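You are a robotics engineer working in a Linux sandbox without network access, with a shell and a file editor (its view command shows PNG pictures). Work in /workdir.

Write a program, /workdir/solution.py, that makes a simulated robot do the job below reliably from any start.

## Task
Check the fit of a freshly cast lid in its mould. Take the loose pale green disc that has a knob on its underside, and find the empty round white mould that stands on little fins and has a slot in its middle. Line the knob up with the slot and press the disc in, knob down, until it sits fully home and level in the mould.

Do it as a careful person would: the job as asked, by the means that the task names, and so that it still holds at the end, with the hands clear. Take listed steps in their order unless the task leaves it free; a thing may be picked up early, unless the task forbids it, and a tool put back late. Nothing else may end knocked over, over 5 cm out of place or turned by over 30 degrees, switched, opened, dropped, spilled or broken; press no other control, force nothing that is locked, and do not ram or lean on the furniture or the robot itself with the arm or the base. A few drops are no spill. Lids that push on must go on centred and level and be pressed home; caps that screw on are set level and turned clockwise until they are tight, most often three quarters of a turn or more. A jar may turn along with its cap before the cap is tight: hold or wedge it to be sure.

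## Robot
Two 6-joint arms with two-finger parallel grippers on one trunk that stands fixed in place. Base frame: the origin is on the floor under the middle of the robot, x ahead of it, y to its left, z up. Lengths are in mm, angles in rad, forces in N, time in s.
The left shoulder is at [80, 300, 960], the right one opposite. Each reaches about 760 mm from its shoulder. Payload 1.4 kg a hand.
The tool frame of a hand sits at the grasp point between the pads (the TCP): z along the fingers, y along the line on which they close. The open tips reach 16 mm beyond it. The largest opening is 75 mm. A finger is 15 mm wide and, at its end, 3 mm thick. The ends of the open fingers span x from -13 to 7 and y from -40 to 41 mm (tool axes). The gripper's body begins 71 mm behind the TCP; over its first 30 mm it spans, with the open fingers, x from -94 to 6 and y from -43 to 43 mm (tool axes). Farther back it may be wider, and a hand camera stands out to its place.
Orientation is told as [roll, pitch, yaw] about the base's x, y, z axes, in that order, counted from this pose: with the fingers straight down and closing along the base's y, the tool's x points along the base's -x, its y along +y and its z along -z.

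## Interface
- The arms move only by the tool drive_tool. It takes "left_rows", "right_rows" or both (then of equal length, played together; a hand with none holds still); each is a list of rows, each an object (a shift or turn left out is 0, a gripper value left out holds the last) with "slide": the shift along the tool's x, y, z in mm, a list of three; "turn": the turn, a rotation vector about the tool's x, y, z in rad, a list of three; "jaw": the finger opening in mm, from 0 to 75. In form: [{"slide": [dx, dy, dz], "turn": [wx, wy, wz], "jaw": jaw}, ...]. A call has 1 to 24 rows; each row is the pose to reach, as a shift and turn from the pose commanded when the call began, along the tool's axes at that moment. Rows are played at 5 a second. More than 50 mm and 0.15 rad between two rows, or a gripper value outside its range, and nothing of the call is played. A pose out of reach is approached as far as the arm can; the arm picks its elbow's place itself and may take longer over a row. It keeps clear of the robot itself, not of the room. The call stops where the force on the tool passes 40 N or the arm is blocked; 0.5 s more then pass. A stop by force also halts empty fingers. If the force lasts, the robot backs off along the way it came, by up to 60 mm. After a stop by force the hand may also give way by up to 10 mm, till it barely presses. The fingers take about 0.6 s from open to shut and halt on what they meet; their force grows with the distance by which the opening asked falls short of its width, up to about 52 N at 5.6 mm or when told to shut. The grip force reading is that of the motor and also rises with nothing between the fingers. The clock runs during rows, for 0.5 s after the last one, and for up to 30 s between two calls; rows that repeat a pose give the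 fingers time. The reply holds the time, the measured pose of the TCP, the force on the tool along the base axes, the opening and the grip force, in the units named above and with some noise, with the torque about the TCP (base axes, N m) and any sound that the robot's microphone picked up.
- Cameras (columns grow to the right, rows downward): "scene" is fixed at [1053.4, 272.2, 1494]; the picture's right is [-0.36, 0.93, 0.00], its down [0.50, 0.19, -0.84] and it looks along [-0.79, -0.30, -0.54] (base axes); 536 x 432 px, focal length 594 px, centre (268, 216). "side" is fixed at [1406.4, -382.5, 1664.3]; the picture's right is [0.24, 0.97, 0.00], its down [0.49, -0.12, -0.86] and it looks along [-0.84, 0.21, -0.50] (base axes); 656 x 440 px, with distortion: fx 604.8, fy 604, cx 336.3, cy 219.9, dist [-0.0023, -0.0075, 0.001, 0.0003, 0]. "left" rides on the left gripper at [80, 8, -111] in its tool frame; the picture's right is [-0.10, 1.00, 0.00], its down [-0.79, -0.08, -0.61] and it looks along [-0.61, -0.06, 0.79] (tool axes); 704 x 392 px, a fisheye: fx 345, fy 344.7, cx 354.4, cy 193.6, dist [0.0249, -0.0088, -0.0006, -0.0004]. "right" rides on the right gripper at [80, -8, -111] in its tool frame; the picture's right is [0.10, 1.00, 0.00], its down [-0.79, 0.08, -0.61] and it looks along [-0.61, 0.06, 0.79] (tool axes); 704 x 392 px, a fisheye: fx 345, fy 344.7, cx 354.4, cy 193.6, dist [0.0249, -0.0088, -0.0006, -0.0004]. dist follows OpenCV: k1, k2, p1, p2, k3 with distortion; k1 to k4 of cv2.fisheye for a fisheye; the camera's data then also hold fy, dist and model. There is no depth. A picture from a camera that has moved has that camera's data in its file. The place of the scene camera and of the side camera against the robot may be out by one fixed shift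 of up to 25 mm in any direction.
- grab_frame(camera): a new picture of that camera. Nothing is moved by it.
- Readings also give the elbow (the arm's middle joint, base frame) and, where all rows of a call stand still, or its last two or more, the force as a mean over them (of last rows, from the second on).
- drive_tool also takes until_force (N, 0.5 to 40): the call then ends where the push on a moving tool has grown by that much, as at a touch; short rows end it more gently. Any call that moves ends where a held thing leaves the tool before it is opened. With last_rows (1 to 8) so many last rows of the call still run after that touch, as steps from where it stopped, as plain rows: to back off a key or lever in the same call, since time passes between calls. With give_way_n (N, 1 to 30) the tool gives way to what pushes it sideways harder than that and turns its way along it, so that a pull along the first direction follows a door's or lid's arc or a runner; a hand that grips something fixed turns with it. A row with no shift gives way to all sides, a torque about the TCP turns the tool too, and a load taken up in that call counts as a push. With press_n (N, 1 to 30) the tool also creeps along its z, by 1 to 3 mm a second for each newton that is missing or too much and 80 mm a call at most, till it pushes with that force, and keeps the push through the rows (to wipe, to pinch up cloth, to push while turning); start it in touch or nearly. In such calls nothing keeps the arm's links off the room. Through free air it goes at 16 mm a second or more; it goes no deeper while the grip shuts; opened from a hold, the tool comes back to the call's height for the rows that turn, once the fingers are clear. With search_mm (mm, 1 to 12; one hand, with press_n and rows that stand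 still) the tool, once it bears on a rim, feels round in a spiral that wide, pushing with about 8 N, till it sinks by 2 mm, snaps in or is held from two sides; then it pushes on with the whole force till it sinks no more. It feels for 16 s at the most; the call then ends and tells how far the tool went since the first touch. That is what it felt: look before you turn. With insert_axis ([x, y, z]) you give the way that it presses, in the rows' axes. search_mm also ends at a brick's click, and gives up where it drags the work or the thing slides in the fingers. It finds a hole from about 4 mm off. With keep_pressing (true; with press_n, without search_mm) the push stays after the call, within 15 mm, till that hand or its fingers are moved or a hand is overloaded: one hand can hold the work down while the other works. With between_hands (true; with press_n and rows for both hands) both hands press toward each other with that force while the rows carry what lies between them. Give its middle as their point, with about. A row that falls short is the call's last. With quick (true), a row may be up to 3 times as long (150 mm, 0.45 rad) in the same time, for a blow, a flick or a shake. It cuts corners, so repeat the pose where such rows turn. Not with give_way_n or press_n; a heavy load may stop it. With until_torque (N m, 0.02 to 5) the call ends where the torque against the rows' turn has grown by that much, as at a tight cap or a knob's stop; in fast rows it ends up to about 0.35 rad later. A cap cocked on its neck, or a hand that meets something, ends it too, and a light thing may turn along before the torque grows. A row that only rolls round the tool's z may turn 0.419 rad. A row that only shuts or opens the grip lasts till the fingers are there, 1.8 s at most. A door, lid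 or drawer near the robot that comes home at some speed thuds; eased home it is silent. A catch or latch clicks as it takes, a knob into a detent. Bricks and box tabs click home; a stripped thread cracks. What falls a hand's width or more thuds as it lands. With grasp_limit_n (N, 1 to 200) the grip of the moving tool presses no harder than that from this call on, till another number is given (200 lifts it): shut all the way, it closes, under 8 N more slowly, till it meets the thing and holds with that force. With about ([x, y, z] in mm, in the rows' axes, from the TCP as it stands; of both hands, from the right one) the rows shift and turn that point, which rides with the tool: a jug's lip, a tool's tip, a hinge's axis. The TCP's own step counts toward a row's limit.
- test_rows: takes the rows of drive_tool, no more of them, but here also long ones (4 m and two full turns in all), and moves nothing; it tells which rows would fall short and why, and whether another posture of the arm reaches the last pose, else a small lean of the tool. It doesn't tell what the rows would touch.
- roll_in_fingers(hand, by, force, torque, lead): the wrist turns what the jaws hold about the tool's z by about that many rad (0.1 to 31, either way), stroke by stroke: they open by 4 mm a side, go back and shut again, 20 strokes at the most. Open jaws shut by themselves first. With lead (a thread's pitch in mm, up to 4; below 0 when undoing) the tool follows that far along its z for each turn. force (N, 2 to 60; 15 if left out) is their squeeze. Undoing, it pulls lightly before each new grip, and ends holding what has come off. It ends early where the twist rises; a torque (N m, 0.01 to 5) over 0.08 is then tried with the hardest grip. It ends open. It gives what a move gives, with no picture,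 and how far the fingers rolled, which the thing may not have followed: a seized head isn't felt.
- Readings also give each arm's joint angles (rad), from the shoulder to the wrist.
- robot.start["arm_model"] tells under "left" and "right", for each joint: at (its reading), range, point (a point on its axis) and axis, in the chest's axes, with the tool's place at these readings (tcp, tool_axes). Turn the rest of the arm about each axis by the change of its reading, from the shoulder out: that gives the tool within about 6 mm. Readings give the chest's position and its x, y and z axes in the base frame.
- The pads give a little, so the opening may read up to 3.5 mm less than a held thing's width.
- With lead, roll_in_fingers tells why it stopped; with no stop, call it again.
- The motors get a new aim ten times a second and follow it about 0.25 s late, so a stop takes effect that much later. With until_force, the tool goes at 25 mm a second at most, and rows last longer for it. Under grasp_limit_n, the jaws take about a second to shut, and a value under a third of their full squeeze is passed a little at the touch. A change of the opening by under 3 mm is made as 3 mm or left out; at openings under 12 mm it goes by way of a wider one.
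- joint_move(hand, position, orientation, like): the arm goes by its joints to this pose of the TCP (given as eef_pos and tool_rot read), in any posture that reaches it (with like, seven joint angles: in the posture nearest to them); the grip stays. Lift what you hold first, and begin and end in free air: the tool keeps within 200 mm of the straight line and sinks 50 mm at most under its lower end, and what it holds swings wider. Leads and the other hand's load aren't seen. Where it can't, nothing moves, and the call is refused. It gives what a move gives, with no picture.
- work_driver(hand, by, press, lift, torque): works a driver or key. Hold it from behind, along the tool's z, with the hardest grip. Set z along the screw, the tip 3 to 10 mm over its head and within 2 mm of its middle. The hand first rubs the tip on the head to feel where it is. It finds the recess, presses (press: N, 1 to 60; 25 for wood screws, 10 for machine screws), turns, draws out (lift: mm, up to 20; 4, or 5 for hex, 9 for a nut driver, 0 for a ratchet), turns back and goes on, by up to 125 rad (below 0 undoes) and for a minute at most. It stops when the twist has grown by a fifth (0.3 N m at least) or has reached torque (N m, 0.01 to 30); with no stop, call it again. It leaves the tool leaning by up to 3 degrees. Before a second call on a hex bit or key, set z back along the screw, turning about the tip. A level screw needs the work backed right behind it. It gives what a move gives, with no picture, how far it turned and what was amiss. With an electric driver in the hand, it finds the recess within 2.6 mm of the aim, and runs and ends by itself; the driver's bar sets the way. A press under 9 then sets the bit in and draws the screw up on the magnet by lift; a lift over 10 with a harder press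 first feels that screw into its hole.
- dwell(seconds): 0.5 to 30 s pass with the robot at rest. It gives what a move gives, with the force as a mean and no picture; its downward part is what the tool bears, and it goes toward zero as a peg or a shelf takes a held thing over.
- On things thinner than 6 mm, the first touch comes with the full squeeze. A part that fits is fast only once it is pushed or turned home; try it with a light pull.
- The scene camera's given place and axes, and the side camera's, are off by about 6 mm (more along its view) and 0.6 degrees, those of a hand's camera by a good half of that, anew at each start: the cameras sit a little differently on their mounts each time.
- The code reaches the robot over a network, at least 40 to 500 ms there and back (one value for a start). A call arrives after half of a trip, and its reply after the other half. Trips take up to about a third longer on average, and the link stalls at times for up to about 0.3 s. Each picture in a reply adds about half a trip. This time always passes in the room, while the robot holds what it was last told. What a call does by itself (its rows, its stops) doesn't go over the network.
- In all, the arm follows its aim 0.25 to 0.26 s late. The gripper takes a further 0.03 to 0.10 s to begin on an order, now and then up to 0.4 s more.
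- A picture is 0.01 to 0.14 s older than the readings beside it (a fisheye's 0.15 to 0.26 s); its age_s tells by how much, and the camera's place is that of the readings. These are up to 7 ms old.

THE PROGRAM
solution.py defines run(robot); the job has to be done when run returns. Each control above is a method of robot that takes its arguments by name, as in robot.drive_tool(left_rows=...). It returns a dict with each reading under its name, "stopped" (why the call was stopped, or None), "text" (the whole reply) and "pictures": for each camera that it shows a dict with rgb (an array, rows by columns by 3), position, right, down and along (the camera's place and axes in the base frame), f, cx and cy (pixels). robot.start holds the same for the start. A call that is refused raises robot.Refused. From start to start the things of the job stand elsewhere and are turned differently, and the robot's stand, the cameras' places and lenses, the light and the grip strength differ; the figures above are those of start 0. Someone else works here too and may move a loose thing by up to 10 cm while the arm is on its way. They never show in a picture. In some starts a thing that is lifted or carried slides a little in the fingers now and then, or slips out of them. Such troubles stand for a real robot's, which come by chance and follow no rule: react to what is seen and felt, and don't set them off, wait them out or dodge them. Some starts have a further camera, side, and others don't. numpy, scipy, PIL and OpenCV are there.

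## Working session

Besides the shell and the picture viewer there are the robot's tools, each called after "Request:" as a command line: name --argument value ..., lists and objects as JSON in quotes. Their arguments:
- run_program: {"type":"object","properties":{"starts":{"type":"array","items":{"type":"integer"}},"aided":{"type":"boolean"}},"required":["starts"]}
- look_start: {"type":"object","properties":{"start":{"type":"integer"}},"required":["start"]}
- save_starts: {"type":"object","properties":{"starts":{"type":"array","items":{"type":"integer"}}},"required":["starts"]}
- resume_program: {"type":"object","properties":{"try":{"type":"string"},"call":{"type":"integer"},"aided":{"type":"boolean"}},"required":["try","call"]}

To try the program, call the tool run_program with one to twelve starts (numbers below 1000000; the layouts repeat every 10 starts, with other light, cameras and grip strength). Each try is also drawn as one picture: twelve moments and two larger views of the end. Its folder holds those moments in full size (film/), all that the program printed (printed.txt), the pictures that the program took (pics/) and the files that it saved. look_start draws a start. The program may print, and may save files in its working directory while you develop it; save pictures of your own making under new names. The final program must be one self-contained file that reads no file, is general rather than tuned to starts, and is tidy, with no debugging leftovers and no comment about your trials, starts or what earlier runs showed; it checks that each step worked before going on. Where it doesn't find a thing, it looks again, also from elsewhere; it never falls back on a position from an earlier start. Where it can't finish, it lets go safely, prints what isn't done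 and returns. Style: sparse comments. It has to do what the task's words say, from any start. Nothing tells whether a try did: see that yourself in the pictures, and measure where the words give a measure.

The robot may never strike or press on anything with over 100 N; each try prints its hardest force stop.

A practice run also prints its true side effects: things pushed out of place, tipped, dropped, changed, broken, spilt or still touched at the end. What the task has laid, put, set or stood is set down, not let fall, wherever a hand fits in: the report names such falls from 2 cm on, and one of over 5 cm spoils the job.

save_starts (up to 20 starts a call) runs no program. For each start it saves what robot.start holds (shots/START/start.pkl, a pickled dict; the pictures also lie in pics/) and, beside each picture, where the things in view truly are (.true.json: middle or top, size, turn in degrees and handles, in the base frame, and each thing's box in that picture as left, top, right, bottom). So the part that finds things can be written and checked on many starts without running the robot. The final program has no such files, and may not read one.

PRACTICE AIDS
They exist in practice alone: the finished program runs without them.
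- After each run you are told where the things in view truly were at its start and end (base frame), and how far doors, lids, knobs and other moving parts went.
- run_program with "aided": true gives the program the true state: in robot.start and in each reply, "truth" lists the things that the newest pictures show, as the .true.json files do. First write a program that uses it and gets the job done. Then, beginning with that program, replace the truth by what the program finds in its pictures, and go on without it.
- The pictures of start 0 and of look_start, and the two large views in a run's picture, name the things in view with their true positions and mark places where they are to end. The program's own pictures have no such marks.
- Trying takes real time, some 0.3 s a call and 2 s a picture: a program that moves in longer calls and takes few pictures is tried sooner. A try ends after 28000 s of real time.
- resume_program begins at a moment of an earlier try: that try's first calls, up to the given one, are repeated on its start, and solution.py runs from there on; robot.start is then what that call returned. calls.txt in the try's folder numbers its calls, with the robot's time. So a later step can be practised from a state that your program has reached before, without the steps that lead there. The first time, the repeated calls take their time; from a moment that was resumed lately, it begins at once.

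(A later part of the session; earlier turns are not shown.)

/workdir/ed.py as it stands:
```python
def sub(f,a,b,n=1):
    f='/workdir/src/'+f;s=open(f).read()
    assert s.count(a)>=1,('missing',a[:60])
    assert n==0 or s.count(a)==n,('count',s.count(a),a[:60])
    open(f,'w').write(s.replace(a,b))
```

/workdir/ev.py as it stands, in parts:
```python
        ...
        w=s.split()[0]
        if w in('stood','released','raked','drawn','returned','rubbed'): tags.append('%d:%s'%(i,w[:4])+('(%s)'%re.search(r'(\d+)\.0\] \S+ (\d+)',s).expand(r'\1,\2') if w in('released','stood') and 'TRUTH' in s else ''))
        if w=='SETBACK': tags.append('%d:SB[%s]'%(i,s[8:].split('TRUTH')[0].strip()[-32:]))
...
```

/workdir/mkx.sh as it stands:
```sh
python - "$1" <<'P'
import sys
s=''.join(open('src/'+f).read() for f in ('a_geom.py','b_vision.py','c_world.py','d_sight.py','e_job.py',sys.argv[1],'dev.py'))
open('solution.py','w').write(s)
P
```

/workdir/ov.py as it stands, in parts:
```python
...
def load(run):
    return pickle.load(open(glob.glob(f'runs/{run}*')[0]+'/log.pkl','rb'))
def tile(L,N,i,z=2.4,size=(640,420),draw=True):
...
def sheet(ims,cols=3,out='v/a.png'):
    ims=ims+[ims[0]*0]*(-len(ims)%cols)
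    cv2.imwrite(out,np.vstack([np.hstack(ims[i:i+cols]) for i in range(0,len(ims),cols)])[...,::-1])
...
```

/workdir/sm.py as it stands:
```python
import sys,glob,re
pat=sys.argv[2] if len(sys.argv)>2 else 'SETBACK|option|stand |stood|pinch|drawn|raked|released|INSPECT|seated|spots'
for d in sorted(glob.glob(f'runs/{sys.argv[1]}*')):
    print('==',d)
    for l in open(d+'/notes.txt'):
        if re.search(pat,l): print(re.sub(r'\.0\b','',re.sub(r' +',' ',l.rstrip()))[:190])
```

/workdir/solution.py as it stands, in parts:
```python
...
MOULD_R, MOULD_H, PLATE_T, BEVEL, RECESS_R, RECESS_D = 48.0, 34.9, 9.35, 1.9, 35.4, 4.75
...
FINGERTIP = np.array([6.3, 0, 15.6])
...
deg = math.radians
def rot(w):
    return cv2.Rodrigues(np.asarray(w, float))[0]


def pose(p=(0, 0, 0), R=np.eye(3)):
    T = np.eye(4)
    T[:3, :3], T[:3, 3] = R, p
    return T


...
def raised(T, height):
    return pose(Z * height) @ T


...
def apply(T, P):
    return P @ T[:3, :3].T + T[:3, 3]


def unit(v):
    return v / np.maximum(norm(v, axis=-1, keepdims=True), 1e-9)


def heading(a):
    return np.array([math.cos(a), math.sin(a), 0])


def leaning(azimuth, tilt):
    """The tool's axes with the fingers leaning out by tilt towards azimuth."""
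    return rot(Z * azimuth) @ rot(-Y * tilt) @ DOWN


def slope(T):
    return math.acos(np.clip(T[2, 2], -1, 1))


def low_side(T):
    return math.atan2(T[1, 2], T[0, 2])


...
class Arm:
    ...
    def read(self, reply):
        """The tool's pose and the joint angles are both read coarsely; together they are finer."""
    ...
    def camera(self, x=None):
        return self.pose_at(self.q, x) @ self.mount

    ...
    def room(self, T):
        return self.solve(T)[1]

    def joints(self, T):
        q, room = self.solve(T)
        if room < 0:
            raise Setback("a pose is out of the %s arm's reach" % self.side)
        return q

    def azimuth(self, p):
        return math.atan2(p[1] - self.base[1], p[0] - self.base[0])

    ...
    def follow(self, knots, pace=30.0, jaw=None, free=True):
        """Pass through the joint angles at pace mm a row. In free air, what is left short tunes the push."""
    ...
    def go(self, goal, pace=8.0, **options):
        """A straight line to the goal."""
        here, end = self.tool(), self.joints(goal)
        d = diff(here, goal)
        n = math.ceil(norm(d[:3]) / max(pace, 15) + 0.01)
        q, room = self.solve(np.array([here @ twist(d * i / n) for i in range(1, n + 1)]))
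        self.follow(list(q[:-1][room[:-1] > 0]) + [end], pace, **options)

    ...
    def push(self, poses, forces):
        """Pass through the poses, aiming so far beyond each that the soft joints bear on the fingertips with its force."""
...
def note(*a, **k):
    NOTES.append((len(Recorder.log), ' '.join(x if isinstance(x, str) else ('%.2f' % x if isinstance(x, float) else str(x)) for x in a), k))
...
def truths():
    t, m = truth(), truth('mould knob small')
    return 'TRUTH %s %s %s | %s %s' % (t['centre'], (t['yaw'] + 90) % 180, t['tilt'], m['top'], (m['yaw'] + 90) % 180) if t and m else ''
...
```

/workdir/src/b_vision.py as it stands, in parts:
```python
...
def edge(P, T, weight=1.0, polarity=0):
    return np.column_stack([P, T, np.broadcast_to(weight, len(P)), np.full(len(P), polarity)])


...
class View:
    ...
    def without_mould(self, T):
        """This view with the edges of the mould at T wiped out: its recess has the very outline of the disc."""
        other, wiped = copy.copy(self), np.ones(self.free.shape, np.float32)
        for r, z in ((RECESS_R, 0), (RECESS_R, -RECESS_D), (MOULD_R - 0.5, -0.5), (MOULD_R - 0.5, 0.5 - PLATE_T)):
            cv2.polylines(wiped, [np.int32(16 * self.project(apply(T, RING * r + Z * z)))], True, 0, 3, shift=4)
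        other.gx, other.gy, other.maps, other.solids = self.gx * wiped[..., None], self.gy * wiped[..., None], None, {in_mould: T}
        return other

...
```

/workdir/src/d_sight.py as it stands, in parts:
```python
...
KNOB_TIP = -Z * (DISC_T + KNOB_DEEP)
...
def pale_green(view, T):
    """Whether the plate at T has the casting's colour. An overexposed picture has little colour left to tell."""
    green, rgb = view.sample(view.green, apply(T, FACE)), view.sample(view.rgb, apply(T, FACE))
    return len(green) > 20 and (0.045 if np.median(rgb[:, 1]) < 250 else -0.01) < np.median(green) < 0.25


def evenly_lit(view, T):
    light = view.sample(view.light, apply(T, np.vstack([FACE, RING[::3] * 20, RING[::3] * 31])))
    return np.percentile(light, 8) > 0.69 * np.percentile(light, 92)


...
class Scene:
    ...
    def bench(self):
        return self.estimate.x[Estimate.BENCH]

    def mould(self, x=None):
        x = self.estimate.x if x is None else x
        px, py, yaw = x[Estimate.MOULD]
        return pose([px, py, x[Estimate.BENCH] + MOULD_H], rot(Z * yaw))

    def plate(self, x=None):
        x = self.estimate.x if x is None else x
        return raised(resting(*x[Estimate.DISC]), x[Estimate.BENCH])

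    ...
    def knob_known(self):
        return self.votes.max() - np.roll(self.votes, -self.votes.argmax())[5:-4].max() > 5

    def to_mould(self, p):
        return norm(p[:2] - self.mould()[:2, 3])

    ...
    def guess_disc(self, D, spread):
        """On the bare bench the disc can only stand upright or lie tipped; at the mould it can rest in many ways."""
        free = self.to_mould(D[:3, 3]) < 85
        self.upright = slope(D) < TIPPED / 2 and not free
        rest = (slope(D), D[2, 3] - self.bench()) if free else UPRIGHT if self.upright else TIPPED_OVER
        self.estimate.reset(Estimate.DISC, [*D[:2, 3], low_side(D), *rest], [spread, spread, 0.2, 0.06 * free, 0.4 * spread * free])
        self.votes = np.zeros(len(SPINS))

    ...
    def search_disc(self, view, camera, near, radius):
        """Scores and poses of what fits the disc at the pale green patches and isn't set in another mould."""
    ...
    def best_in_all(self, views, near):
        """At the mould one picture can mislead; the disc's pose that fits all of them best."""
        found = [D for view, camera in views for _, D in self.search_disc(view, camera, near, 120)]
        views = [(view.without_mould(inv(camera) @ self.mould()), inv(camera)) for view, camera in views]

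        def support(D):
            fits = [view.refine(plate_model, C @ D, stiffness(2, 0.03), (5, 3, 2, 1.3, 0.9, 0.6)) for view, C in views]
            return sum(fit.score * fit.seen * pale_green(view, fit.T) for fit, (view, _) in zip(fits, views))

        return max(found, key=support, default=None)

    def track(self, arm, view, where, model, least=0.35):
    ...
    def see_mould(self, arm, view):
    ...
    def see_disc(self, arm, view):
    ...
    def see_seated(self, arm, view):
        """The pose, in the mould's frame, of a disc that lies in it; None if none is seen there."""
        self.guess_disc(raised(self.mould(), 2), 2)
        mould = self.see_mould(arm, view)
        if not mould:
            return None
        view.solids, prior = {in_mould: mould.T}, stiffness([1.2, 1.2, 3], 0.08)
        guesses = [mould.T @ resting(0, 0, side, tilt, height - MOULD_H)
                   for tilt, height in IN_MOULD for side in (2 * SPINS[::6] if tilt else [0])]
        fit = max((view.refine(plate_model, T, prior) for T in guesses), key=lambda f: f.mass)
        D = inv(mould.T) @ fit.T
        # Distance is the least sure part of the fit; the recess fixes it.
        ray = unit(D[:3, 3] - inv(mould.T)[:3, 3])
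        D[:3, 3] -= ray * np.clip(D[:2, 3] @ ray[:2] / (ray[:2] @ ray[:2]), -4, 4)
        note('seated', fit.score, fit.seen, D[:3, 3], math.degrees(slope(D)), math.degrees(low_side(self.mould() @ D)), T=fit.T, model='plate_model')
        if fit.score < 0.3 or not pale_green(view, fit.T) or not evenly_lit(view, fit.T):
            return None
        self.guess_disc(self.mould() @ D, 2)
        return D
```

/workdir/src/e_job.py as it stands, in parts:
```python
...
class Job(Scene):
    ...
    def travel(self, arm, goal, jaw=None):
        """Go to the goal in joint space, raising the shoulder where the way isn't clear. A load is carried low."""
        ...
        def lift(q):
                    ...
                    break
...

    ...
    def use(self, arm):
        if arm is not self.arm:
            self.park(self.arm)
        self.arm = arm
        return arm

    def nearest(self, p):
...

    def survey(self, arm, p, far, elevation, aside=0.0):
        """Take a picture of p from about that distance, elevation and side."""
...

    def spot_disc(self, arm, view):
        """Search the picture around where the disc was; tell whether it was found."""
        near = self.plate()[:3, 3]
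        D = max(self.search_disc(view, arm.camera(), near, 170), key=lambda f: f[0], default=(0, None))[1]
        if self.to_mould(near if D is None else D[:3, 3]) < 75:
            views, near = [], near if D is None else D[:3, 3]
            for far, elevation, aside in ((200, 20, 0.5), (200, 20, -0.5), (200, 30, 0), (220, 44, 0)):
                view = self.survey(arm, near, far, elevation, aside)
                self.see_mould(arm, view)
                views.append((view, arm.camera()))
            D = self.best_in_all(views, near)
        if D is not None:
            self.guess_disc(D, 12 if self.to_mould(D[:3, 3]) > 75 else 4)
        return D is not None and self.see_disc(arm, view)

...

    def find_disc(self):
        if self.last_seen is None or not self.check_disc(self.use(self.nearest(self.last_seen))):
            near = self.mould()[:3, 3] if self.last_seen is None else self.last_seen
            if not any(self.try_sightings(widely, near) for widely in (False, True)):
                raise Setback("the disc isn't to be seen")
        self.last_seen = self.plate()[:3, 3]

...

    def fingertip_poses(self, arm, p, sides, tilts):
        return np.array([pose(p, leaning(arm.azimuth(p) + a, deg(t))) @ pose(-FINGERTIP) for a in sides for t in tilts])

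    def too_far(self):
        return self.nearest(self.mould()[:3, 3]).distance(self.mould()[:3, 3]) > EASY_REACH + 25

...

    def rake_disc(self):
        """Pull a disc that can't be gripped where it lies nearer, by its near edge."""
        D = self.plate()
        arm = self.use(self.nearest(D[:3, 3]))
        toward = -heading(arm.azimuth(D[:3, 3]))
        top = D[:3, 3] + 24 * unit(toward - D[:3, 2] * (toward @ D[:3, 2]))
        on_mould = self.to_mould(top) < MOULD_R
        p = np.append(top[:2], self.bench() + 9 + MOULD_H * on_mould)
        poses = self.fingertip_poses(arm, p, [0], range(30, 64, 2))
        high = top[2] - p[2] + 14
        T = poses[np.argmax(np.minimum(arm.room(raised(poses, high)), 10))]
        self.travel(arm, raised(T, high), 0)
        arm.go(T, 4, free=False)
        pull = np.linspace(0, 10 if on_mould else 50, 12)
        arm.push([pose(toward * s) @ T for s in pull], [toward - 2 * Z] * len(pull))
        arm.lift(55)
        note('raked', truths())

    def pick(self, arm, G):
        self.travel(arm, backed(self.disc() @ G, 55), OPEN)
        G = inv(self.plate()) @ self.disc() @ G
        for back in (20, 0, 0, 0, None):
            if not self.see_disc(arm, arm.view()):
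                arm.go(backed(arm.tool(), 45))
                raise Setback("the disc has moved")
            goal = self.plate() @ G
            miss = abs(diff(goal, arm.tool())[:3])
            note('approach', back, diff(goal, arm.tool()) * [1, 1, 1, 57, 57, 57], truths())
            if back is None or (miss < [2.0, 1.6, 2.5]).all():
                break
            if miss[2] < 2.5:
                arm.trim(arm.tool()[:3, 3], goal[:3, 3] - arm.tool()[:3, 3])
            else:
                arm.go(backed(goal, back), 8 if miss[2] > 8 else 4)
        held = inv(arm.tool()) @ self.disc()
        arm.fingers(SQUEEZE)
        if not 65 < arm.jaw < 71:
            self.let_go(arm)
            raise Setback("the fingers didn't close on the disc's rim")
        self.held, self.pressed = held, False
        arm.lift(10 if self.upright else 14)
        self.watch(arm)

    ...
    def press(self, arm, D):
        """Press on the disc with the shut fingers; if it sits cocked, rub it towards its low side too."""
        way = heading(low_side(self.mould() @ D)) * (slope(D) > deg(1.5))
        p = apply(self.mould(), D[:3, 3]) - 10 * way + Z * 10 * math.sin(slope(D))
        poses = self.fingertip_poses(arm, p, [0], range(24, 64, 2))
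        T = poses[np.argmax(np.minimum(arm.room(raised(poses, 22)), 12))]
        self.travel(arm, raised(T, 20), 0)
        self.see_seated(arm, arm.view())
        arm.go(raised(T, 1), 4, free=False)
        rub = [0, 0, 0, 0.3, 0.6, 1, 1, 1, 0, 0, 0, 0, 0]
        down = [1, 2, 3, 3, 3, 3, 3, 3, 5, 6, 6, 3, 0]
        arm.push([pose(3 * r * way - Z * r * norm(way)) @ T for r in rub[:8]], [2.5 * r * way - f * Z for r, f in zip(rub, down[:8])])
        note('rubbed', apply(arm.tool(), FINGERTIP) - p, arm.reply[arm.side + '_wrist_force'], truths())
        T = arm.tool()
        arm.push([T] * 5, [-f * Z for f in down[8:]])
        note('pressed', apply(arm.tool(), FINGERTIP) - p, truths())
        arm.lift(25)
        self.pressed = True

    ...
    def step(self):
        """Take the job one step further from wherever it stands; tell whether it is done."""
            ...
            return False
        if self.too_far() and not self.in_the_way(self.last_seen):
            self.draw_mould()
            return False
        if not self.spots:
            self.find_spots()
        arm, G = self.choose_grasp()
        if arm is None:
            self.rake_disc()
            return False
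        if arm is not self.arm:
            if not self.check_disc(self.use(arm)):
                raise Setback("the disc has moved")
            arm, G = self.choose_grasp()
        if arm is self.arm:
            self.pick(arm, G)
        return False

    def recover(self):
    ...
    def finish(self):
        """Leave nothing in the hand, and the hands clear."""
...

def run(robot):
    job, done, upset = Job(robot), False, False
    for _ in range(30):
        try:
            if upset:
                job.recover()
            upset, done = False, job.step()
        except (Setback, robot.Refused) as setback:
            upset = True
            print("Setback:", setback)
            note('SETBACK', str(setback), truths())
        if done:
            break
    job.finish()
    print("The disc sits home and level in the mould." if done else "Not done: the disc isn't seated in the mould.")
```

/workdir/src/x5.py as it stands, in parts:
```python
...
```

Request:
run_program --starts '[38,34,30,48,31,36]' --aided true

```text
start 38: the program ran to its end; ended at 3741 s after 1182 calls; force stops 0; side effects: none; picture: runs/016_start38/film.png
truly, at the start (base frame, mm): knobbed disc casting middle [481.0, -140.0, 913.0], turned 106.0 degrees; mould knob small top [444.0, 51.0, 930.0], turned 73.0 degrees; small finned lid mould middle [444.0, 51.0, 917.0], turned 73.0 degrees; mould drawer middle [553.0, 240.0, 775.0], slid to 0.0 (shut 0.0, open 360.0); ink pad middle [649.0, 355.0, 907.0], turned -90.0 degrees; thank-you card middle [655.0, 225.0, 900.0], turned -96.0 degrees; ink pad lid middle [722.0, 355.0, 903.0], turned to 180.0 degrees (shut 0.0, open 180.0); finishing drawer middle [553.0, -340.0, 775.0], slid to 0.0 (shut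 0.0, open 360.0); gift box lid middle [675.0, 510.0, 910.0], turned -87.0 degrees; vibrator switch middle [625.0, -620.0, 929.0], turned to -0.0 degrees (shut 0.0, open 50.0)
truly, at the end (base frame, mm): 
truly, parts that move: mould drawer slides from 0 (shut) to 360 (open) mm: 0 at the start, 0 to 0 on the way, 0 at the end; ink pad lid turns from 0 (shut) to 180 (open) degrees: 180 at the start, 180 to 180 on the way, 180 at the end; finishing drawer slides from 0 (shut) to 360 (open) mm: 0 at the start, 0 to 0 on the way, 0 at the end; vibrator switch turns from 0 (shut) to 50 (open) degrees: -0 at the start, -0 to -0 on the way, -0 at the end; large candle wick turns from -85 (shut) to 68 (open) degrees: 0 at the start, 0 to 0 on the way, 0 at the end; small candle wick turns from -85 (shut) to 68 (open) degrees: 0 at the start, 0 to 0 on the way, 0 at the end
Setback: staged drop
Setback: the disc isn't to be seen
Setback: the disc isn't to be seen
Setback: the disc isn't to be seen
Setback: the disc isn't to be seen
Setback: the disc isn't to be seen
Setback: the disc isn't to be seen
Setback: the disc isn't to be seen
Setback: the disc isn't to be seen
Setback: the disc isn't to be seen
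Setback: the disc isn't to be seen
Setback: the disc isn't to be seen
Setback: the disc isn't to be seen
Setback: the disc isn't to be seen
Setback: the disc isn't to be seen
Setback: the disc isn't to be seen
Setback: the disc isn't to be seen
Setback: the disc isn't to be seen
Setback: the disc isn't to be seen
Setback: the disc isn't to be seen
Setback: the disc isn't to be seen
Setback: the disc isn't to be seen
Setback: the disc isn't to be seen
Setback: the disc isn't to be seen
Setback: the disc isn't to be seen
Setback: the disc isn't to be seen
Setback: the disc isn't to be seen
Setback: the disc isn't to be seen
Not done: the disc isn't seated in the mould.

start 34: the program ran to its end; ended at 1687 s after 609 calls; force stops 0; side effects: none; picture: runs/016_start34/film.png
truly, at the start (base frame, mm): knobbed disc casting middle [544.0, -61.0, 913.0], turned -62.0 degrees; mould knob small top [593.0, 141.0, 930.0], turned -90.0 degrees; small finned lid mould middle [593.0, 141.0, 917.0], turned -90.0 degrees; mould drawer middle [553.0, 290.0, 775.0], slid to 0.0 (shut 0.0, open 360.0); thank-you card middle [655.0, 275.0, 900.0], turned -96.0 degrees; ink pad middle [649.0, 405.0, 907.0], turned -90.0 degrees; vibrator switch middle [625.0, -570.0, 929.0], turned to -0.0 degrees (shut 0.0, open 50.0); vibration dial middle [627.0, -622.0, 934.0], turned to 0.0 degrees (shut 0.0, open 120.0); finishing drawer middle [553.0, -290.0, 775.0], slid to 0.0 (shut 0.0, open 360.0); ink pad lid middle [722.0, 405.0, 903.0], turned to 180.0 degrees (shut 0.0, open 180.0)
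truly, at the end (base frame, mm): knobbed disc casting middle [592.0, 141.0, 922.0], turned -91.0 degrees; mould knob small top [593.0, 141.0, 930.0], turned -90.0 degrees; small finned lid mould middle [593.0, 141.0, 917.0], turned -90.0 degrees; finishing drawer middle [553.0, -290.0, 775.0], slid to 0.0 (shut 0.0, open 360.0); mould drawer middle [553.0, 290.0, 775.0], slid to 0.0 (shut 0.0, open 360.0); thank-you card middle [655.0, 275.0, 900.0], turned -96.0 degrees; ink pad middle [649.0, 405.0, 907.0], turned -90.0 degrees
truly, parts that move: mould drawer slides from 0 (shut) to 360 (open) mm: 0 at the start, 0 to 0 on the way, 0 at the end; vibrator switch turns from 0 (shut) to 50 (open) degrees: -0 at the start, -0 to -0 on the way, -0 at the end; vibration dial turns from 0 (shut) to 120 (open) degrees: 0 at the start, 0 to 0 on the way, 0 at the end; finishing drawer slides from 0 (shut) to 360 (open) mm: 0 at the start, 0 to 0 on the way, 0 at the end; ink pad lid turns from 0 (shut) to 180 (open) degrees: 180 at the start, 180 to 180 on the way, 180 at the end; small candle wick turns from -85 (shut) to 68 (open) degrees: 0 at the start, 0 to 0 on the way, 0 at the end; fourth pin of the small stand slides from -10 (shut) to 15 (open) mm: 0 at the start, 0 to 0 on the way, 0 at the end; small stand spiral plate turns from -25 (shut) to 40 (open) degrees: 0 at the start, 0 to 0 on the way, 0 at the end
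Setback: staged drop
Setback: the disc isn't to be seen
Setback: the disc isn't to be seen
The disc sits home and level in the mould.

start 30: the program ran to its end; ended at 5852 s after 2145 calls; force stops 0; side effects: none; picture: runs/016_start30/film.png
truly, at the start (base frame, mm): knobbed disc casting middle [475.0, -160.0, 913.0], turned 179.0 degrees; mould knob small top [546.0, 5.0, 930.0], turned 124.0 degrees; ink pad middle [649.0, 305.0, 907.0], turned -90.0 degrees; mould drawer middle [553.0, 190.0, 775.0], slid to 0.0 (shut 0.0, open 360.0); thank-you card middle [655.0, 175.0, 900.0], turned -96.0 degrees; small finned lid mould middle [546.0, 5.0, 917.0], turned 124.0 degrees; gift box lid middle [675.0, 460.0, 910.0], turned -87.0 degrees; finishing drawer middle [553.0, -390.0, 775.0], slid to 0.0 (shut 0.0, open 360.0); ink pad lid middle [722.0, 305.0, 903.0], turned to 180.0 degrees (shut 0.0, open 180.0)
truly, at the end (base frame, mm): knobbed disc casting middle [484.0, -65.0, 913.0], turned -115.0 degrees; mould knob small top [546.0, 5.0, 930.0], turned 124.0 degrees; mould drawer middle [553.0, 190.0, 775.0], slid to 0.0 (shut 0.0, open 360.0); finishing drawer middle [553.0, -390.0, 775.0], slid to 0.0 (shut 0.0, open 360.0); ink pad middle [649.0, 305.0, 907.0], turned -90.0 degrees; small finned lid mould middle [546.0, 5.0, 917.0], turned 124.0 degrees; thank-you card middle [655.0, 175.0, 900.0], turned -96.0 degrees
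truly, parts that move: mould drawer slides from 0 (shut) to 360 (open) mm: 0 at the start, 0 to 0 on the way, 0 at the end; finishing drawer slides from 0 (shut) to 360 (open) mm: 0 at the start, 0 to 0 on the way, 0 at the end; ink pad lid turns from 0 (shut) to 180 (open) degrees: 180 at the start, 180 to 180 on the way, 180 at the end; kitchen scale tare button slides from 0 (shut) to 2 (open) mm: -0 at the start, -0 to -0 on the way, -0 at the end; small spray bottle trigger turns from 0 (shut) to 20 (open) degrees: -0 at the start, -0 to -0 on the way, -0 at the end; fourth pin of the small stand slides from -10 (shut) to 15 (open) mm: 0 at the start, 0 to 0 on the way, 0 at the end; small candle wick turns from -85 (shut) to 68 (open) degrees: 0 at the start, 0 to 0 on the way, 0 at the end; third pin of the small stand slides from -10 (shut) to 15 (open) mm: 0 at the start, 0 to 0 on the way, 0 at the end
Setback: staged drop
Setback: the disc isn't to be seen
Setback: the disc isn't to be seen
Setback: the disc isn't to be seen
Setback: the disc isn't to be seen
Setback: the disc isn't to be seen
Setback: the disc isn't to be seen
Setback: the disc isn't to be seen
Setback: the disc isn't to be seen
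Setback: the disc isn't to be seen
Setback: the disc isn't to be seen
Setback: the disc isn't to be seen
Setback: the disc isn't to be seen
Setback: the disc isn't to be seen
Setback: the disc isn't to be seen
Setback: the disc isn't to be seen
Setback: the disc isn't to be seen
Setback: the disc isn't to be seen
Setback: the disc isn't to be seen
Setback: the disc isn't to be seen
Setback: the disc isn't to be seen
Setback: the disc isn't to be seen
Setback: the disc isn't to be seen
Setback: the disc isn't to be seen
Setback: the disc isn't to be seen
Setback: the disc isn't to be seen
Setback: the disc isn't to be seen
Setback: the disc isn't to be seen
Not done: the disc isn't seated in the mould.

start 48: the program ran to its end; ended at 2033 s after 681 calls; force stops 0; side effects: none; picture: runs/016_start48/film.png
truly, at the start (base frame, mm): knobbed disc casting middle [481.0, -140.0, 913.0], turned 106.0 degrees; mould knob small top [444.0, 51.0, 930.0], turned 73.0 degrees; small finned lid mould middle [444.0, 51.0, 917.0], turned 73.0 degrees; mould drawer middle [553.0, 240.0, 775.0], slid to 0.0 (shut 0.0, open 360.0); ink pad middle [649.0, 355.0, 907.0], turned -90.0 degrees; thank-you card middle [655.0, 225.0, 900.0], turned -96.0 degrees; ink pad lid middle [722.0, 355.0, 903.0], turned to 180.0 degrees (shut 0.0, open 180.0); finishing drawer middle [553.0, -340.0, 775.0], slid to 0.0 (shut 0.0, open 360.0); gift box lid middle [675.0, 510.0, 910.0], turned -87.0 degrees; vibrator switch middle [625.0, -620.0, 929.0], turned to -0.0 degrees (shut 0.0, open 50.0)
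truly, at the end (base frame, mm): knobbed disc casting middle [443.0, 51.0, 922.0], turned 73.0 degrees; mould knob small top [444.0, 51.0, 930.0], turned 73.0 degrees; small finned lid mould middle [444.0, 51.0, 917.0], turned 73.0 degrees; mould drawer middle [553.0, 240.0, 775.0], slid to 0.0 (shut 0.0, open 360.0); ink pad middle [649.0, 355.0, 907.0], turned -90.0 degrees; finishing drawer middle [553.0, -340.0, 775.0], slid to 0.0 (shut 0.0, open 360.0); thank-you card middle [655.0, 225.0, 900.0], turned -96.0 degrees
truly, parts that move: mould drawer slides from 0 (shut) to 360 (open) mm: 0 at the start, 0 to 0 on the way, 0 at the end; ink pad lid turns from 0 (shut) to 180 (open) degrees: 180 at the start, 180 to 180 on the way, 180 at the end; finishing drawer slides from 0 (shut) to 360 (open) mm: 0 at the start, 0 to 0 on the way, 0 at the end; vibrator switch turns from 0 (shut) to 50 (open) degrees: -0 at the start, -0 to -0 on the way, -0 at the end; large candle wick turns from -85 (shut) to 68 (open) degrees: 0 at the start, 0 to 0 on the way, 0 at the end; small candle wick turns from -85 (shut) to 68 (open) degrees: 0 at the start, 0 to 0 on the way, 0 at the end; kitchen scale tare button slides from 0 (shut) to 2 (open) mm: -0 at the start, -0 to -0 on the way, -0 at the end; vibration dial turns from 0 (shut) to 120 (open) degrees: 0 at the start, 0 to 0 on the way, 0 at the end
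Setback: staged drop
Setback: the disc isn't to be seen
Setback: the disc isn't to be seen
Setback: the disc isn't to be seen
The disc sits home and level in the mould.

start 31: the program ran to its end; ended at 546 s after 221 calls; force stops 0; side effects: none; picture: runs/016_start31/film.png
truly, at the start (base frame, mm): knobbed disc casting middle [636.0, -148.0, 913.0], turned -138.0 degrees; mould knob small top [552.0, 138.0, 930.0], turned 171.0 degrees; small finned lid mould middle [552.0, 138.0, 917.0], turned 171.0 degrees; mould drawer middle [553.0, 290.0, 775.0], slid to 0.0 (shut 0.0, open 360.0); thank-you card middle [655.0, 275.0, 900.0], turned -96.0 degrees; ink pad middle [649.0, 405.0, 907.0], turned -90.0 degrees; vibrator switch middle [625.0, -570.0, 929.0], turned to -0.0 degrees (shut 0.0, open 50.0); vibration dial middle [627.0, -622.0, 934.0], turned to 0.0 degrees (shut 0.0, open 120.0); finishing drawer middle [553.0, -290.0, 775.0], slid to 0.0 (shut 0.0, open 360.0); ink pad lid middle [722.0, 405.0, 903.0], turned to 180.0 degrees (shut 0.0, open 180.0)
truly, at the end (base frame, mm): knobbed disc casting middle [551.0, 137.0, 922.0], turned -10.0 degrees; mould knob small top [551.0, 138.0, 930.0], turned 170.0 degrees; small finned lid mould middle [551.0, 138.0, 917.0], turned 170.0 degrees; mould drawer middle [553.0, 290.0, 775.0], slid to 0.0 (shut 0.0, open 360.0); finishing drawer middle [553.0, -290.0, 775.0], slid to 0.0 (shut 0.0, open 360.0); thank-you card middle [655.0, 275.0, 900.0], turned -96.0 degrees; ink pad middle [649.0, 405.0, 907.0], turned -90.0 degrees
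truly, parts that move: mould drawer slides from 0 (shut) to 360 (open) mm: 0 at the start, 0 to 0 on the way, 0 at the end; vibrator switch turns from 0 (shut) to 50 (open) degrees: -0 at the start, -0 to -0 on the way, -0 at the end; vibration dial turns from 0 (shut) to 120 (open) degrees: 0 at the start, 0 to 0 on the way, 0 at the end; finishing drawer slides from 0 (shut) to 360 (open) mm: 0 at the start, 0 to 0 on the way, 0 at the end; ink pad lid turns from 0 (shut) to 180 (open) degrees: 180 at the start, 180 to 180 on the way, 180 at the end; vibrating plate slides from -2 (shut) to 5 (open) mm: 0 at the start, 0 to 0 on the way, 0 at the end; small candle wick turns from -85 (shut) to 68 (open) degrees: 0 at the start, 0 to 0 on the way, 0 at the end; large candle wick turns from -85 (shut) to 68 (open) degrees: 0 at the start, 0 to 0 on the way, 0 at the end
Setback: staged drop
The disc sits home and level in the mould.

start 36: the program ran to its end; ended at 293 s after 124 calls; force stops 0; side effects: none; picture: runs/016_start36/film.png
truly, at the start (base frame, mm): knobbed disc casting middle [498.0, -103.0, 913.0], turned -79.0 degrees; mould knob small top [598.0, 243.0, 930.0], turned -132.0 degrees; small finned lid mould middle [598.0, 243.0, 917.0], turned -132.0 degrees; mould drawer middle [603.0, 390.0, 775.0], slid to 0.0 (shut 0.0, open 360.0); finishing drawer middle [603.0, -190.0, 775.0], slid to 0.0 (shut 0.0, open 360.0); vibrator switch middle [675.0, -470.0, 929.0], turned to -0.0 degrees (shut 0.0, open 50.0); thank-you card middle [705.0, 375.0, 900.0], turned -96.0 degrees; vibration dial middle [677.0, -522.0, 934.0], turned to 0.0 degrees (shut 0.0, open 120.0); ink pad middle [699.0, 505.0, 907.0], turned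 -90.0 degrees
truly, at the end (base frame, mm): knobbed disc casting middle [597.0, 243.0, 922.0], turned 47.0 degrees; mould knob small top [598.0, 243.0, 930.0], turned -132.0 degrees; small finned lid mould middle [598.0, 243.0, 917.0], turned -132.0 degrees; finishing drawer middle [603.0, -190.0, 775.0], slid to 0.0 (shut 0.0, open 360.0); mould drawer middle [603.0, 390.0, 775.0], slid to 0.0 (shut 0.0, open 360.0); vibrator switch middle [675.0, -470.0, 929.0], turned to -0.0 degrees (shut 0.0, open 50.0)
truly, parts that move: mould drawer slides from 0 (shut) to 360 (open) mm: 0 at the start, 0 to 0 on the way, 0 at the end; finishing drawer slides from 0 (shut) to 360 (open) mm: 0 at the start, 0 to 0 on the way, 0 at the end; vibrator switch turns from 0 (shut) to 50 (open) degrees: -0 at the start, -0 to -0 on the way, -0 at the end; vibration dial turns from 0 (shut) to 120 (open) degrees: 0 at the start, 0 to 0 on the way, 0 at the end; ink pad lid turns from 0 (shut) to 180 (open) degrees: 180 at the start, 180 to 180 on the way, 180 at the end; fourth pin of the small stand slides from -10 (shut) to 15 (open) mm: 0 at the start, 0 to 0 on the way, 0 at the end; small candle wick turns from -85 (shut) to 68 (open) degrees: 0 at the start, 0 to 0 on the way, 0 at the end
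Setback: staged drop
The disc sits home and level in the mould.
```

```bash
cd /workdir; python sm.py 016 ' X '; python ev.py 016 | cut -c1-500
```

```text
== runs/016_start30
50 X dropped 20 TRUTH [529, -2, 943] 177 26 | [546, 5, 930] 34
== runs/016_start31
75 X dropped 20 TRUTH [544, 154, 943] 81 0 | [552, 138, 930] 81
== runs/016_start34
50 X dropped 36 TRUTH [560, 158, 948] 0 0 | [593, 141, 930] 0
== runs/016_start36
51 X dropped 36 TRUTH [570, 217, 948] 133 0 | [598, 243, 930] 138
== runs/016_start38
41 X dropped 12 TRUTH [454, 17, 939] 16 59 | [444, 51, 930] 163
== runs/016_start48
41 X dropped 20 TRUTH [424, 57, 943] 162 0 | [444, 51, 930] 163
016_start30 2146 rel 0 slid 1 side 48:MOVED15/t26 50:SB[staged drop] 57:MOVED10/t35 58:MOVED16/t35 59:rubb 91:MOVED2/t14 92:MOVED5/t43 93:MOVED71/t180 94:rake 170:SB[the disc isn't to be seen] 246:SB[the disc isn't to be seen] 314:SB[the disc isn't to be seen] 390:SB[the disc isn't to be seen] 467:SB[the disc isn't to be seen] 552:SB[the disc isn't to be seen] 629:SB[the disc isn't to be seen] 715:SB[the disc isn't to be seen] 787:SB[the disc isn't to be seen] 864:SB[the disc isn't to be seen] 9
016_start31 222 rel 28 slid 29 side 42:stoo(913,0) 75:SB[staged drop] 208:rele(922,0) 216:rubb
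016_start34 610 rel 7 slid 2 side 50:SB[staged drop] 184:SB[the disc isn't to be seen] 188:MOVED13/t34 192:rubb 219:MOVED1/t16 221:MOVED8/t35 222:rake 246:MOVED4/t17 247:MOVED5/t5 249:rake 253:MOVED7/t34 254:MOVED21/t43 255:rubb 439:SB[the disc isn't to be seen] 503:MOVED42/t24 505:MOVED51/t34 507:rake 565:stoo(913,0) 599:rele(922,0) 605:rubb
016_start36 125 rel 12 slid 11 side 51:SB[staged drop] 113:rele(922,0) 120:rubb
016_start38 1183 rel 0 slid 0 side 39:MOVED25/t59 41:MOVED44/t180 41:SB[staged drop] 79:MOVED39/t180 81:rake 145:SB[the disc isn't to be seen] 185:SB[the disc isn't to be seen] 222:SB[the disc isn't to be seen] 287:SB[the disc isn't to be seen] 325:SB[the disc isn't to be seen] 368:SB[the disc isn't to be seen] 405:SB[the disc isn't to be seen] 443:SB[the disc isn't to be seen] 482:SB[the disc isn't to be seen] 520:SB[the disc isn't to be seen] 557:SB[the disc isn't to be seen] 595:SB[the disc i
016_start48 682 rel 8 slid 1 side 41:SB[staged drop] 225:SB[the disc isn't to be seen] 399:SB[the disc isn't to be seen] 578:SB[the disc isn't to be seen] 670:rele(922,0) 676:rubb
```

```bash
cd /workdir && awk '$1>41 && $1<68' runs/016_start48/notes.txt | grep -v -e moved -e spin -e False| awk '!($2=="patch" && $0 ~ /score 0\.[0-3]/)' | sed 's/  */ /g;s/\.0\b//g' | cut -c1-90 | head -40; grep -h seated runs/016_start3[04]/notes.txt | head -8 | cut -c1-70
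```

```text
46 mould_model score 0.51 seen 0.44 px 14.87 odd 0.27 [ 0.7 -0.08 -1.45 -0.21 0.01 -0.57]
46 seated 0.47 0.60 [ 0.07 -0.04 -0.02] 0.28 1.20
48 mould_model score 0.48 seen 0.37 px 10.56 odd 0.64 [ 0.81 -0.89 1.22 -0.25 -0.21 0.09]
48 seated 0.55 0.67 [ 0.02 -0. 0.09] 0.26 -54.74
51 mould_model score 0.46 seen 0.43 px 11.31 odd 0.41 [ 0.91 -0.04 1.01 0.1 0.08 0.35]
51 seated 0.40 0.67 [ 0.1 -0.14 0.17] 0.58 -96.40
51 INSPECT TRUTH [424, 57, 943] 162 0 | [444, 51, 930] 163
55 mould_model score 0.34 seen 0.64 px 10.34 odd 9.45 [-1.45 0.44 4.83 -2.22 -1.36 -0.15]
57 mould_model score 0.47 seen 0.49 px 9.38 odd 9.02 [-1.95 -6.75 1.19 0.46 -0.67 0.78]
60 mould_model score 0.63 seen 0.31 px 11.59 odd 1.55 [ 1.86 3.68 -1.82 0.17 0.29 0.59]
62 mould_model score 0.46 seen 0.44 px 8.91 odd 1.55 [-0.91 -3.28 0.65 -0.65 -0.24 -0.55]
64 mould_model score 0.56 seen 0.41 px 7.54 odd 2.23 [ 1.32 0.29 -2.88 0.41 0.42 -0.04]
64 patch [464.16 61.69 925.11] score 0.56 tilt 0.34 z 955.55 True
64 patch [438.71 18.7 925.11] score 0.56 tilt 0.50 z 955.77 True
64 patch [441.14 49.18 925.11] score 0.46 tilt 0.29 z 955.12 True
64 patch [441.14 49.18 925.11] score 0.45 tilt 0.08 z 954.57 True
64 plate_model score 0.27 seen 1.00 px 10.96 odd 3.54 [ 2.65 0.05 -2.22 2.6 -2.86 -0.04]
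66 mould_model score 0.66 seen 0.36 px 9.63 odd 4.73 [-1.52 -3.81 4.21 -0.1 -0.68 0.33]
66 patch [473.58 63.6 925.62] score 0.50 tilt 0.15 z 957.00 True
55 seated 0.50 0.74 [ 0.04  0.78 11.79] 28.84 -100.57
63 seated 0.29 1.00 [0.04 0.89 8.83] 16.87 -13.15
65 seated 0.81 0.66 [-0.03  0.08  0.09] 0.16 9.80
68 seated 0.27 1.00 [-0.57 -1.2   9.83] 11.32 28.17
96 seated 0.73 0.66 [-0.01 -0.13  0.08] 0.20 -14.84
98 seated 0.78 0.66 [-0.    0.01  0.03] 0.20 -163.87
101 seated 0.82 0.64 [-0.   -0.    0.03] 0.20 -34.50
172 seated 0.71 0.66 [-0.   -0.06  0.03] 0.34 -37.85
```

```bash
cd /workdir && python - <<'E'
from ov import *
L,N=load('016_start48')
ims=[tile(L,[n for n in N if not n[1].startswith('patch')],i,1.4,(340,260)) for i in (55,57,60,62,64,66)]
L,N=load('016_start30')
ims+=[tile(L,N,i,1.4,(340,260)) for i in (55,)]
L,N=load('016_start34')
ims+=[tile(L,N,n[0],1.4,(340,260)) for n in N if n[1].startswith('seated') and 184<n[0]<190][:1]
sheet(ims,4)
E
```

```text
(no output)
```

View /workdir/v/a.png

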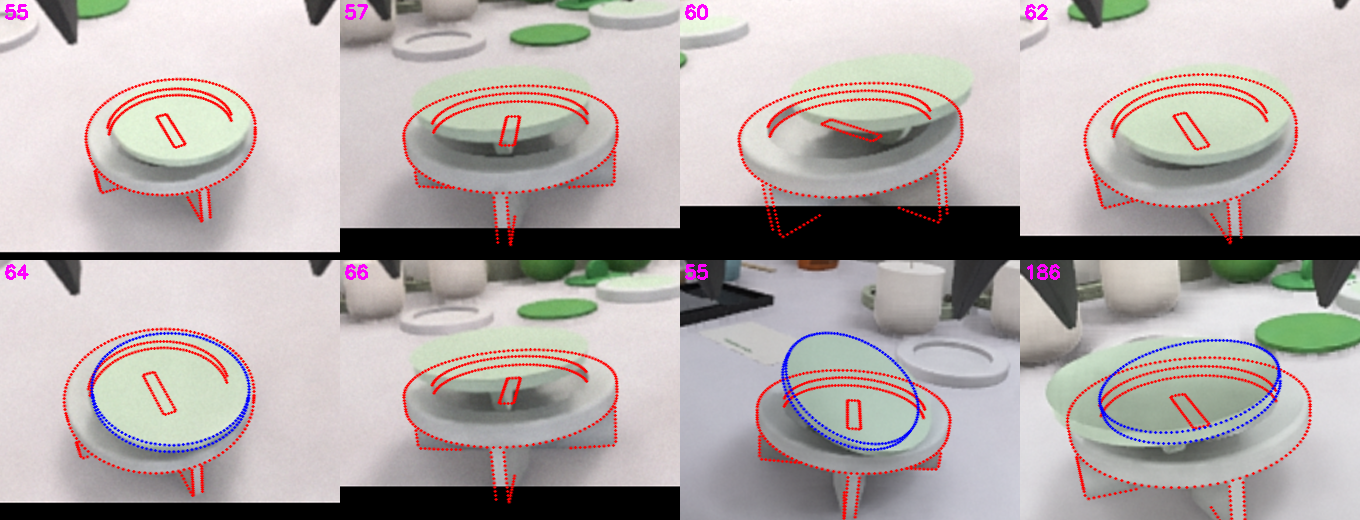

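```bash
cd /workdir && python - <<'E'
from ed import sub
f='b_vision.py'
sub(f,'''        other.gx, other.gy, other.maps, other.solids = self.gx * wiped[..., None], self.gy * wiped[..., None], None, {in_mould: T}
''','''        other.gx, other.gy, other.free = self.gx * wiped[..., None], self.gy * wiped[..., None], self.free * np.uint8(wiped)
        other.maps, other.solids = None, {in_mould: T}
''')
f='d_sight.py'
sub(f,'''        return max(found, key=support, default=None)
''','''        best = max(found, key=support, default=None)
        note('support', None if best is None else (support(best), best[:3, 3], math.degrees(slope(best))), truths())
        return best if best is not None and support(best) > 0.25 * len(views) else None
''')
sub(f,'''        if fit.score < 0.3 or not pale_green(view, fit.T) or not evenly_lit(view, fit.T):
''','''        least = 0.3 if D[2, 3] < 3.5 and slope(D) < deg(6.5) else 0.45
        if fit.score < least or slope(D) > deg(14) or not pale_green(view, fit.T) or not evenly_lit(view, fit.T):
''')
f='e_job.py'
s=open('src/'+f).read()
a=s.index('    def spot_disc(');b=s.index('    def find_disc(')
s=s[:a]+'''    def check_disc_at_mould(self, arm, near):
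        views = []
        for far, elevation, aside in ((220, 44, 0), (200, 20, 0.5), (200, 20, -0.5), (190, 28, 0)):
            view = self.survey(arm, near, far, elevation, aside)
            self.see_mould(arm, view)
            views.append((view, arm.camera()))
        D = self.best_in_all(views, near)
        if D is not None:
            self.guess_disc(D, 3)
            self.see_disc(arm, view)
            for aside in (0.5, -0.5):
                view = self.survey(arm, D[:3, 3], 190, 15, aside)
                self.see_mould(arm, view)
                self.see_disc(arm, view)
        return D is not None

    def check_disc(self, arm):
        """Look at the disc from several sides, till its place and the knob's direction are known."""
        hits = misses = 0
        for far, elevation, aside in [(280, 36, 0), (200, 17, 0.5), (200, 17, -0.5), (200, 22, 0), (230, 15, 0.9), (230, 15, -0.9)]:
            near = self.plate()[:3, 3]
            view = self.survey(arm, near, far, elevation, aside)
            self.see_mould(arm, view)
            if not (hits and self.see_disc(arm, view)):
                if hits:
                    view = self.survey(arm, near, 320, 40)
                found, hits = self.search_disc(view, arm.camera(), near, 170), 0
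                if found:
                    self.guess_disc(max(found, key=lambda f: f[0])[1], 12)
                if self.to_mould(self.plate()[:3, 3]) < 70:
                    return self.check_disc_at_mould(arm, self.plate()[:3, 3])
                if not (found and self.see_disc(arm, view)):
                    misses += 1
                    if misses > 1:
                        return False
                    continue
            hits += 1
            if hits > 2 and (self.knob_known() or not self.upright):
                break
        return hits > 1

'''+s[b:]
a=s.index('    def rake_disc(');b=s.index('    def pick(')
s=s[:a]+'''    def touch_pose(self, arm, p, above):
        """The steepest pose that has the fingertips at p and leaves room to come down on it."""
        poses = np.array([pose(p, leaning(arm.azimuth(p), deg(tilt))) @ pose(-FINGERTIP) for tilt in range(24, 64, 2)])
        return poses[np.argmax(np.minimum(arm.room(raised(poses, above)), 12))]

    def right_disc(self):
        """Rock a disc that lies tipped on the mould up onto its knob, by its high side."""
        D = self.plate()
        arm, low = self.use(self.nearest(D[:3, 3])), heading(low_side(D))
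        arc = [apply(D, KNOB_TIP) + rot(np.cross(Z, low) * a) @ (-22 * low - KNOB_TIP) for a in np.linspace(slope(D), deg(2), 6)]
        T = pose(-arc[-1]) @ self.touch_pose(arm, arc[-1], 36)
        self.travel(arm, pose(arc[0] + 22 * Z) @ T, 0)
        self.see_mould(arm, arm.view())
        shift = self.plate()[:3, 3] - D[:3, 3]
        arm.follow([arm.joints(pose(p + shift) @ T) for p in [arc[0] + 5 * Z] + arc], 2.5, free=False)
        arm.lift(35, 4)
        note('righted', truths())

    def rake_disc(self):
        """Pull a disc that can't be gripped where it lies nearer, by its near edge."""
        D = self.plate()
        arm = self.use(self.nearest(D[:3, 3]))
        toward = -heading(arm.azimuth(D[:3, 3]))
        top = D[:3, 3] + 24 * unit(toward - D[:3, 2] * (toward @ D[:3, 2]))
        p = np.append(top[:2], self.bench() + 9 + MOULD_H * (self.to_mould(top) < MOULD_R))
        high = top[2] - p[2] + 14
        T = self.touch_pose(arm, p, high)
        self.travel(arm, raised(T, high), 0)
        arm.go(T, 4, free=False)
        pull = np.linspace(0, 50, 12)
        arm.push([pose(toward * s) @ T for s in pull], [toward - 2 * Z] * len(pull))
        arm.lift(55)
        note('raked', truths())

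'''+s[b:]
a=s.index('    def fingertip_poses(');b=s.index('    def too_far(')
s=s[:a]+s[b:]
a=s.index('def run(robot)')
s=s[:a]+'''def run(robot):
    job, done, setbacks = Job(robot), False, 0
    for _ in range(30):
        try:
            if setbacks:
                job.recover()
            done, setbacks = job.step(), 0
        except (Setback, robot.Refused) as setback:
            setbacks += 1
            print("Setback:", setback)
            note('SETBACK', str(setback), truths())
        if done or setbacks > 4:
            break
    job.finish()
    print("The disc sits home and level in the mould." if done else "Not done: the disc isn't seated in the mould.")


'''
open('src/'+f,'w').write(s)
sub(f,'''        poses = self.fingertip_poses(arm, p, [0], range(24, 64, 2))
        T = poses[np.argmax(np.minimum(arm.room(raised(poses, 22)), 12))]
''','''        T = self.touch_pose(arm, p, 22)
''')
sub(f,'''            self.rake_disc()
''','''            self.right_disc() if self.to_mould(self.last_seen) < MOULD_R else self.rake_disc()
''')
sub(f,'''        if arm is not self.arm:
            if not self.check_disc(self.use(arm)):''','''        if arm is not self.arm:
            if not self.check_disc(self.use(arm)):''')
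E
sed -i "s/'stood','released','raked'/'stood','released','righted','raked'/" ev.py
sed 's/setbacks > 4/setbacks > 2/' -i src/e_job.py; sh mkx.sh x5.py; sed 's/setbacks > 2/setbacks > 4/' -i src/e_job.py; python -c "import ast;ast.parse(open('solution.py').read())"
```

```text
(no output)
```

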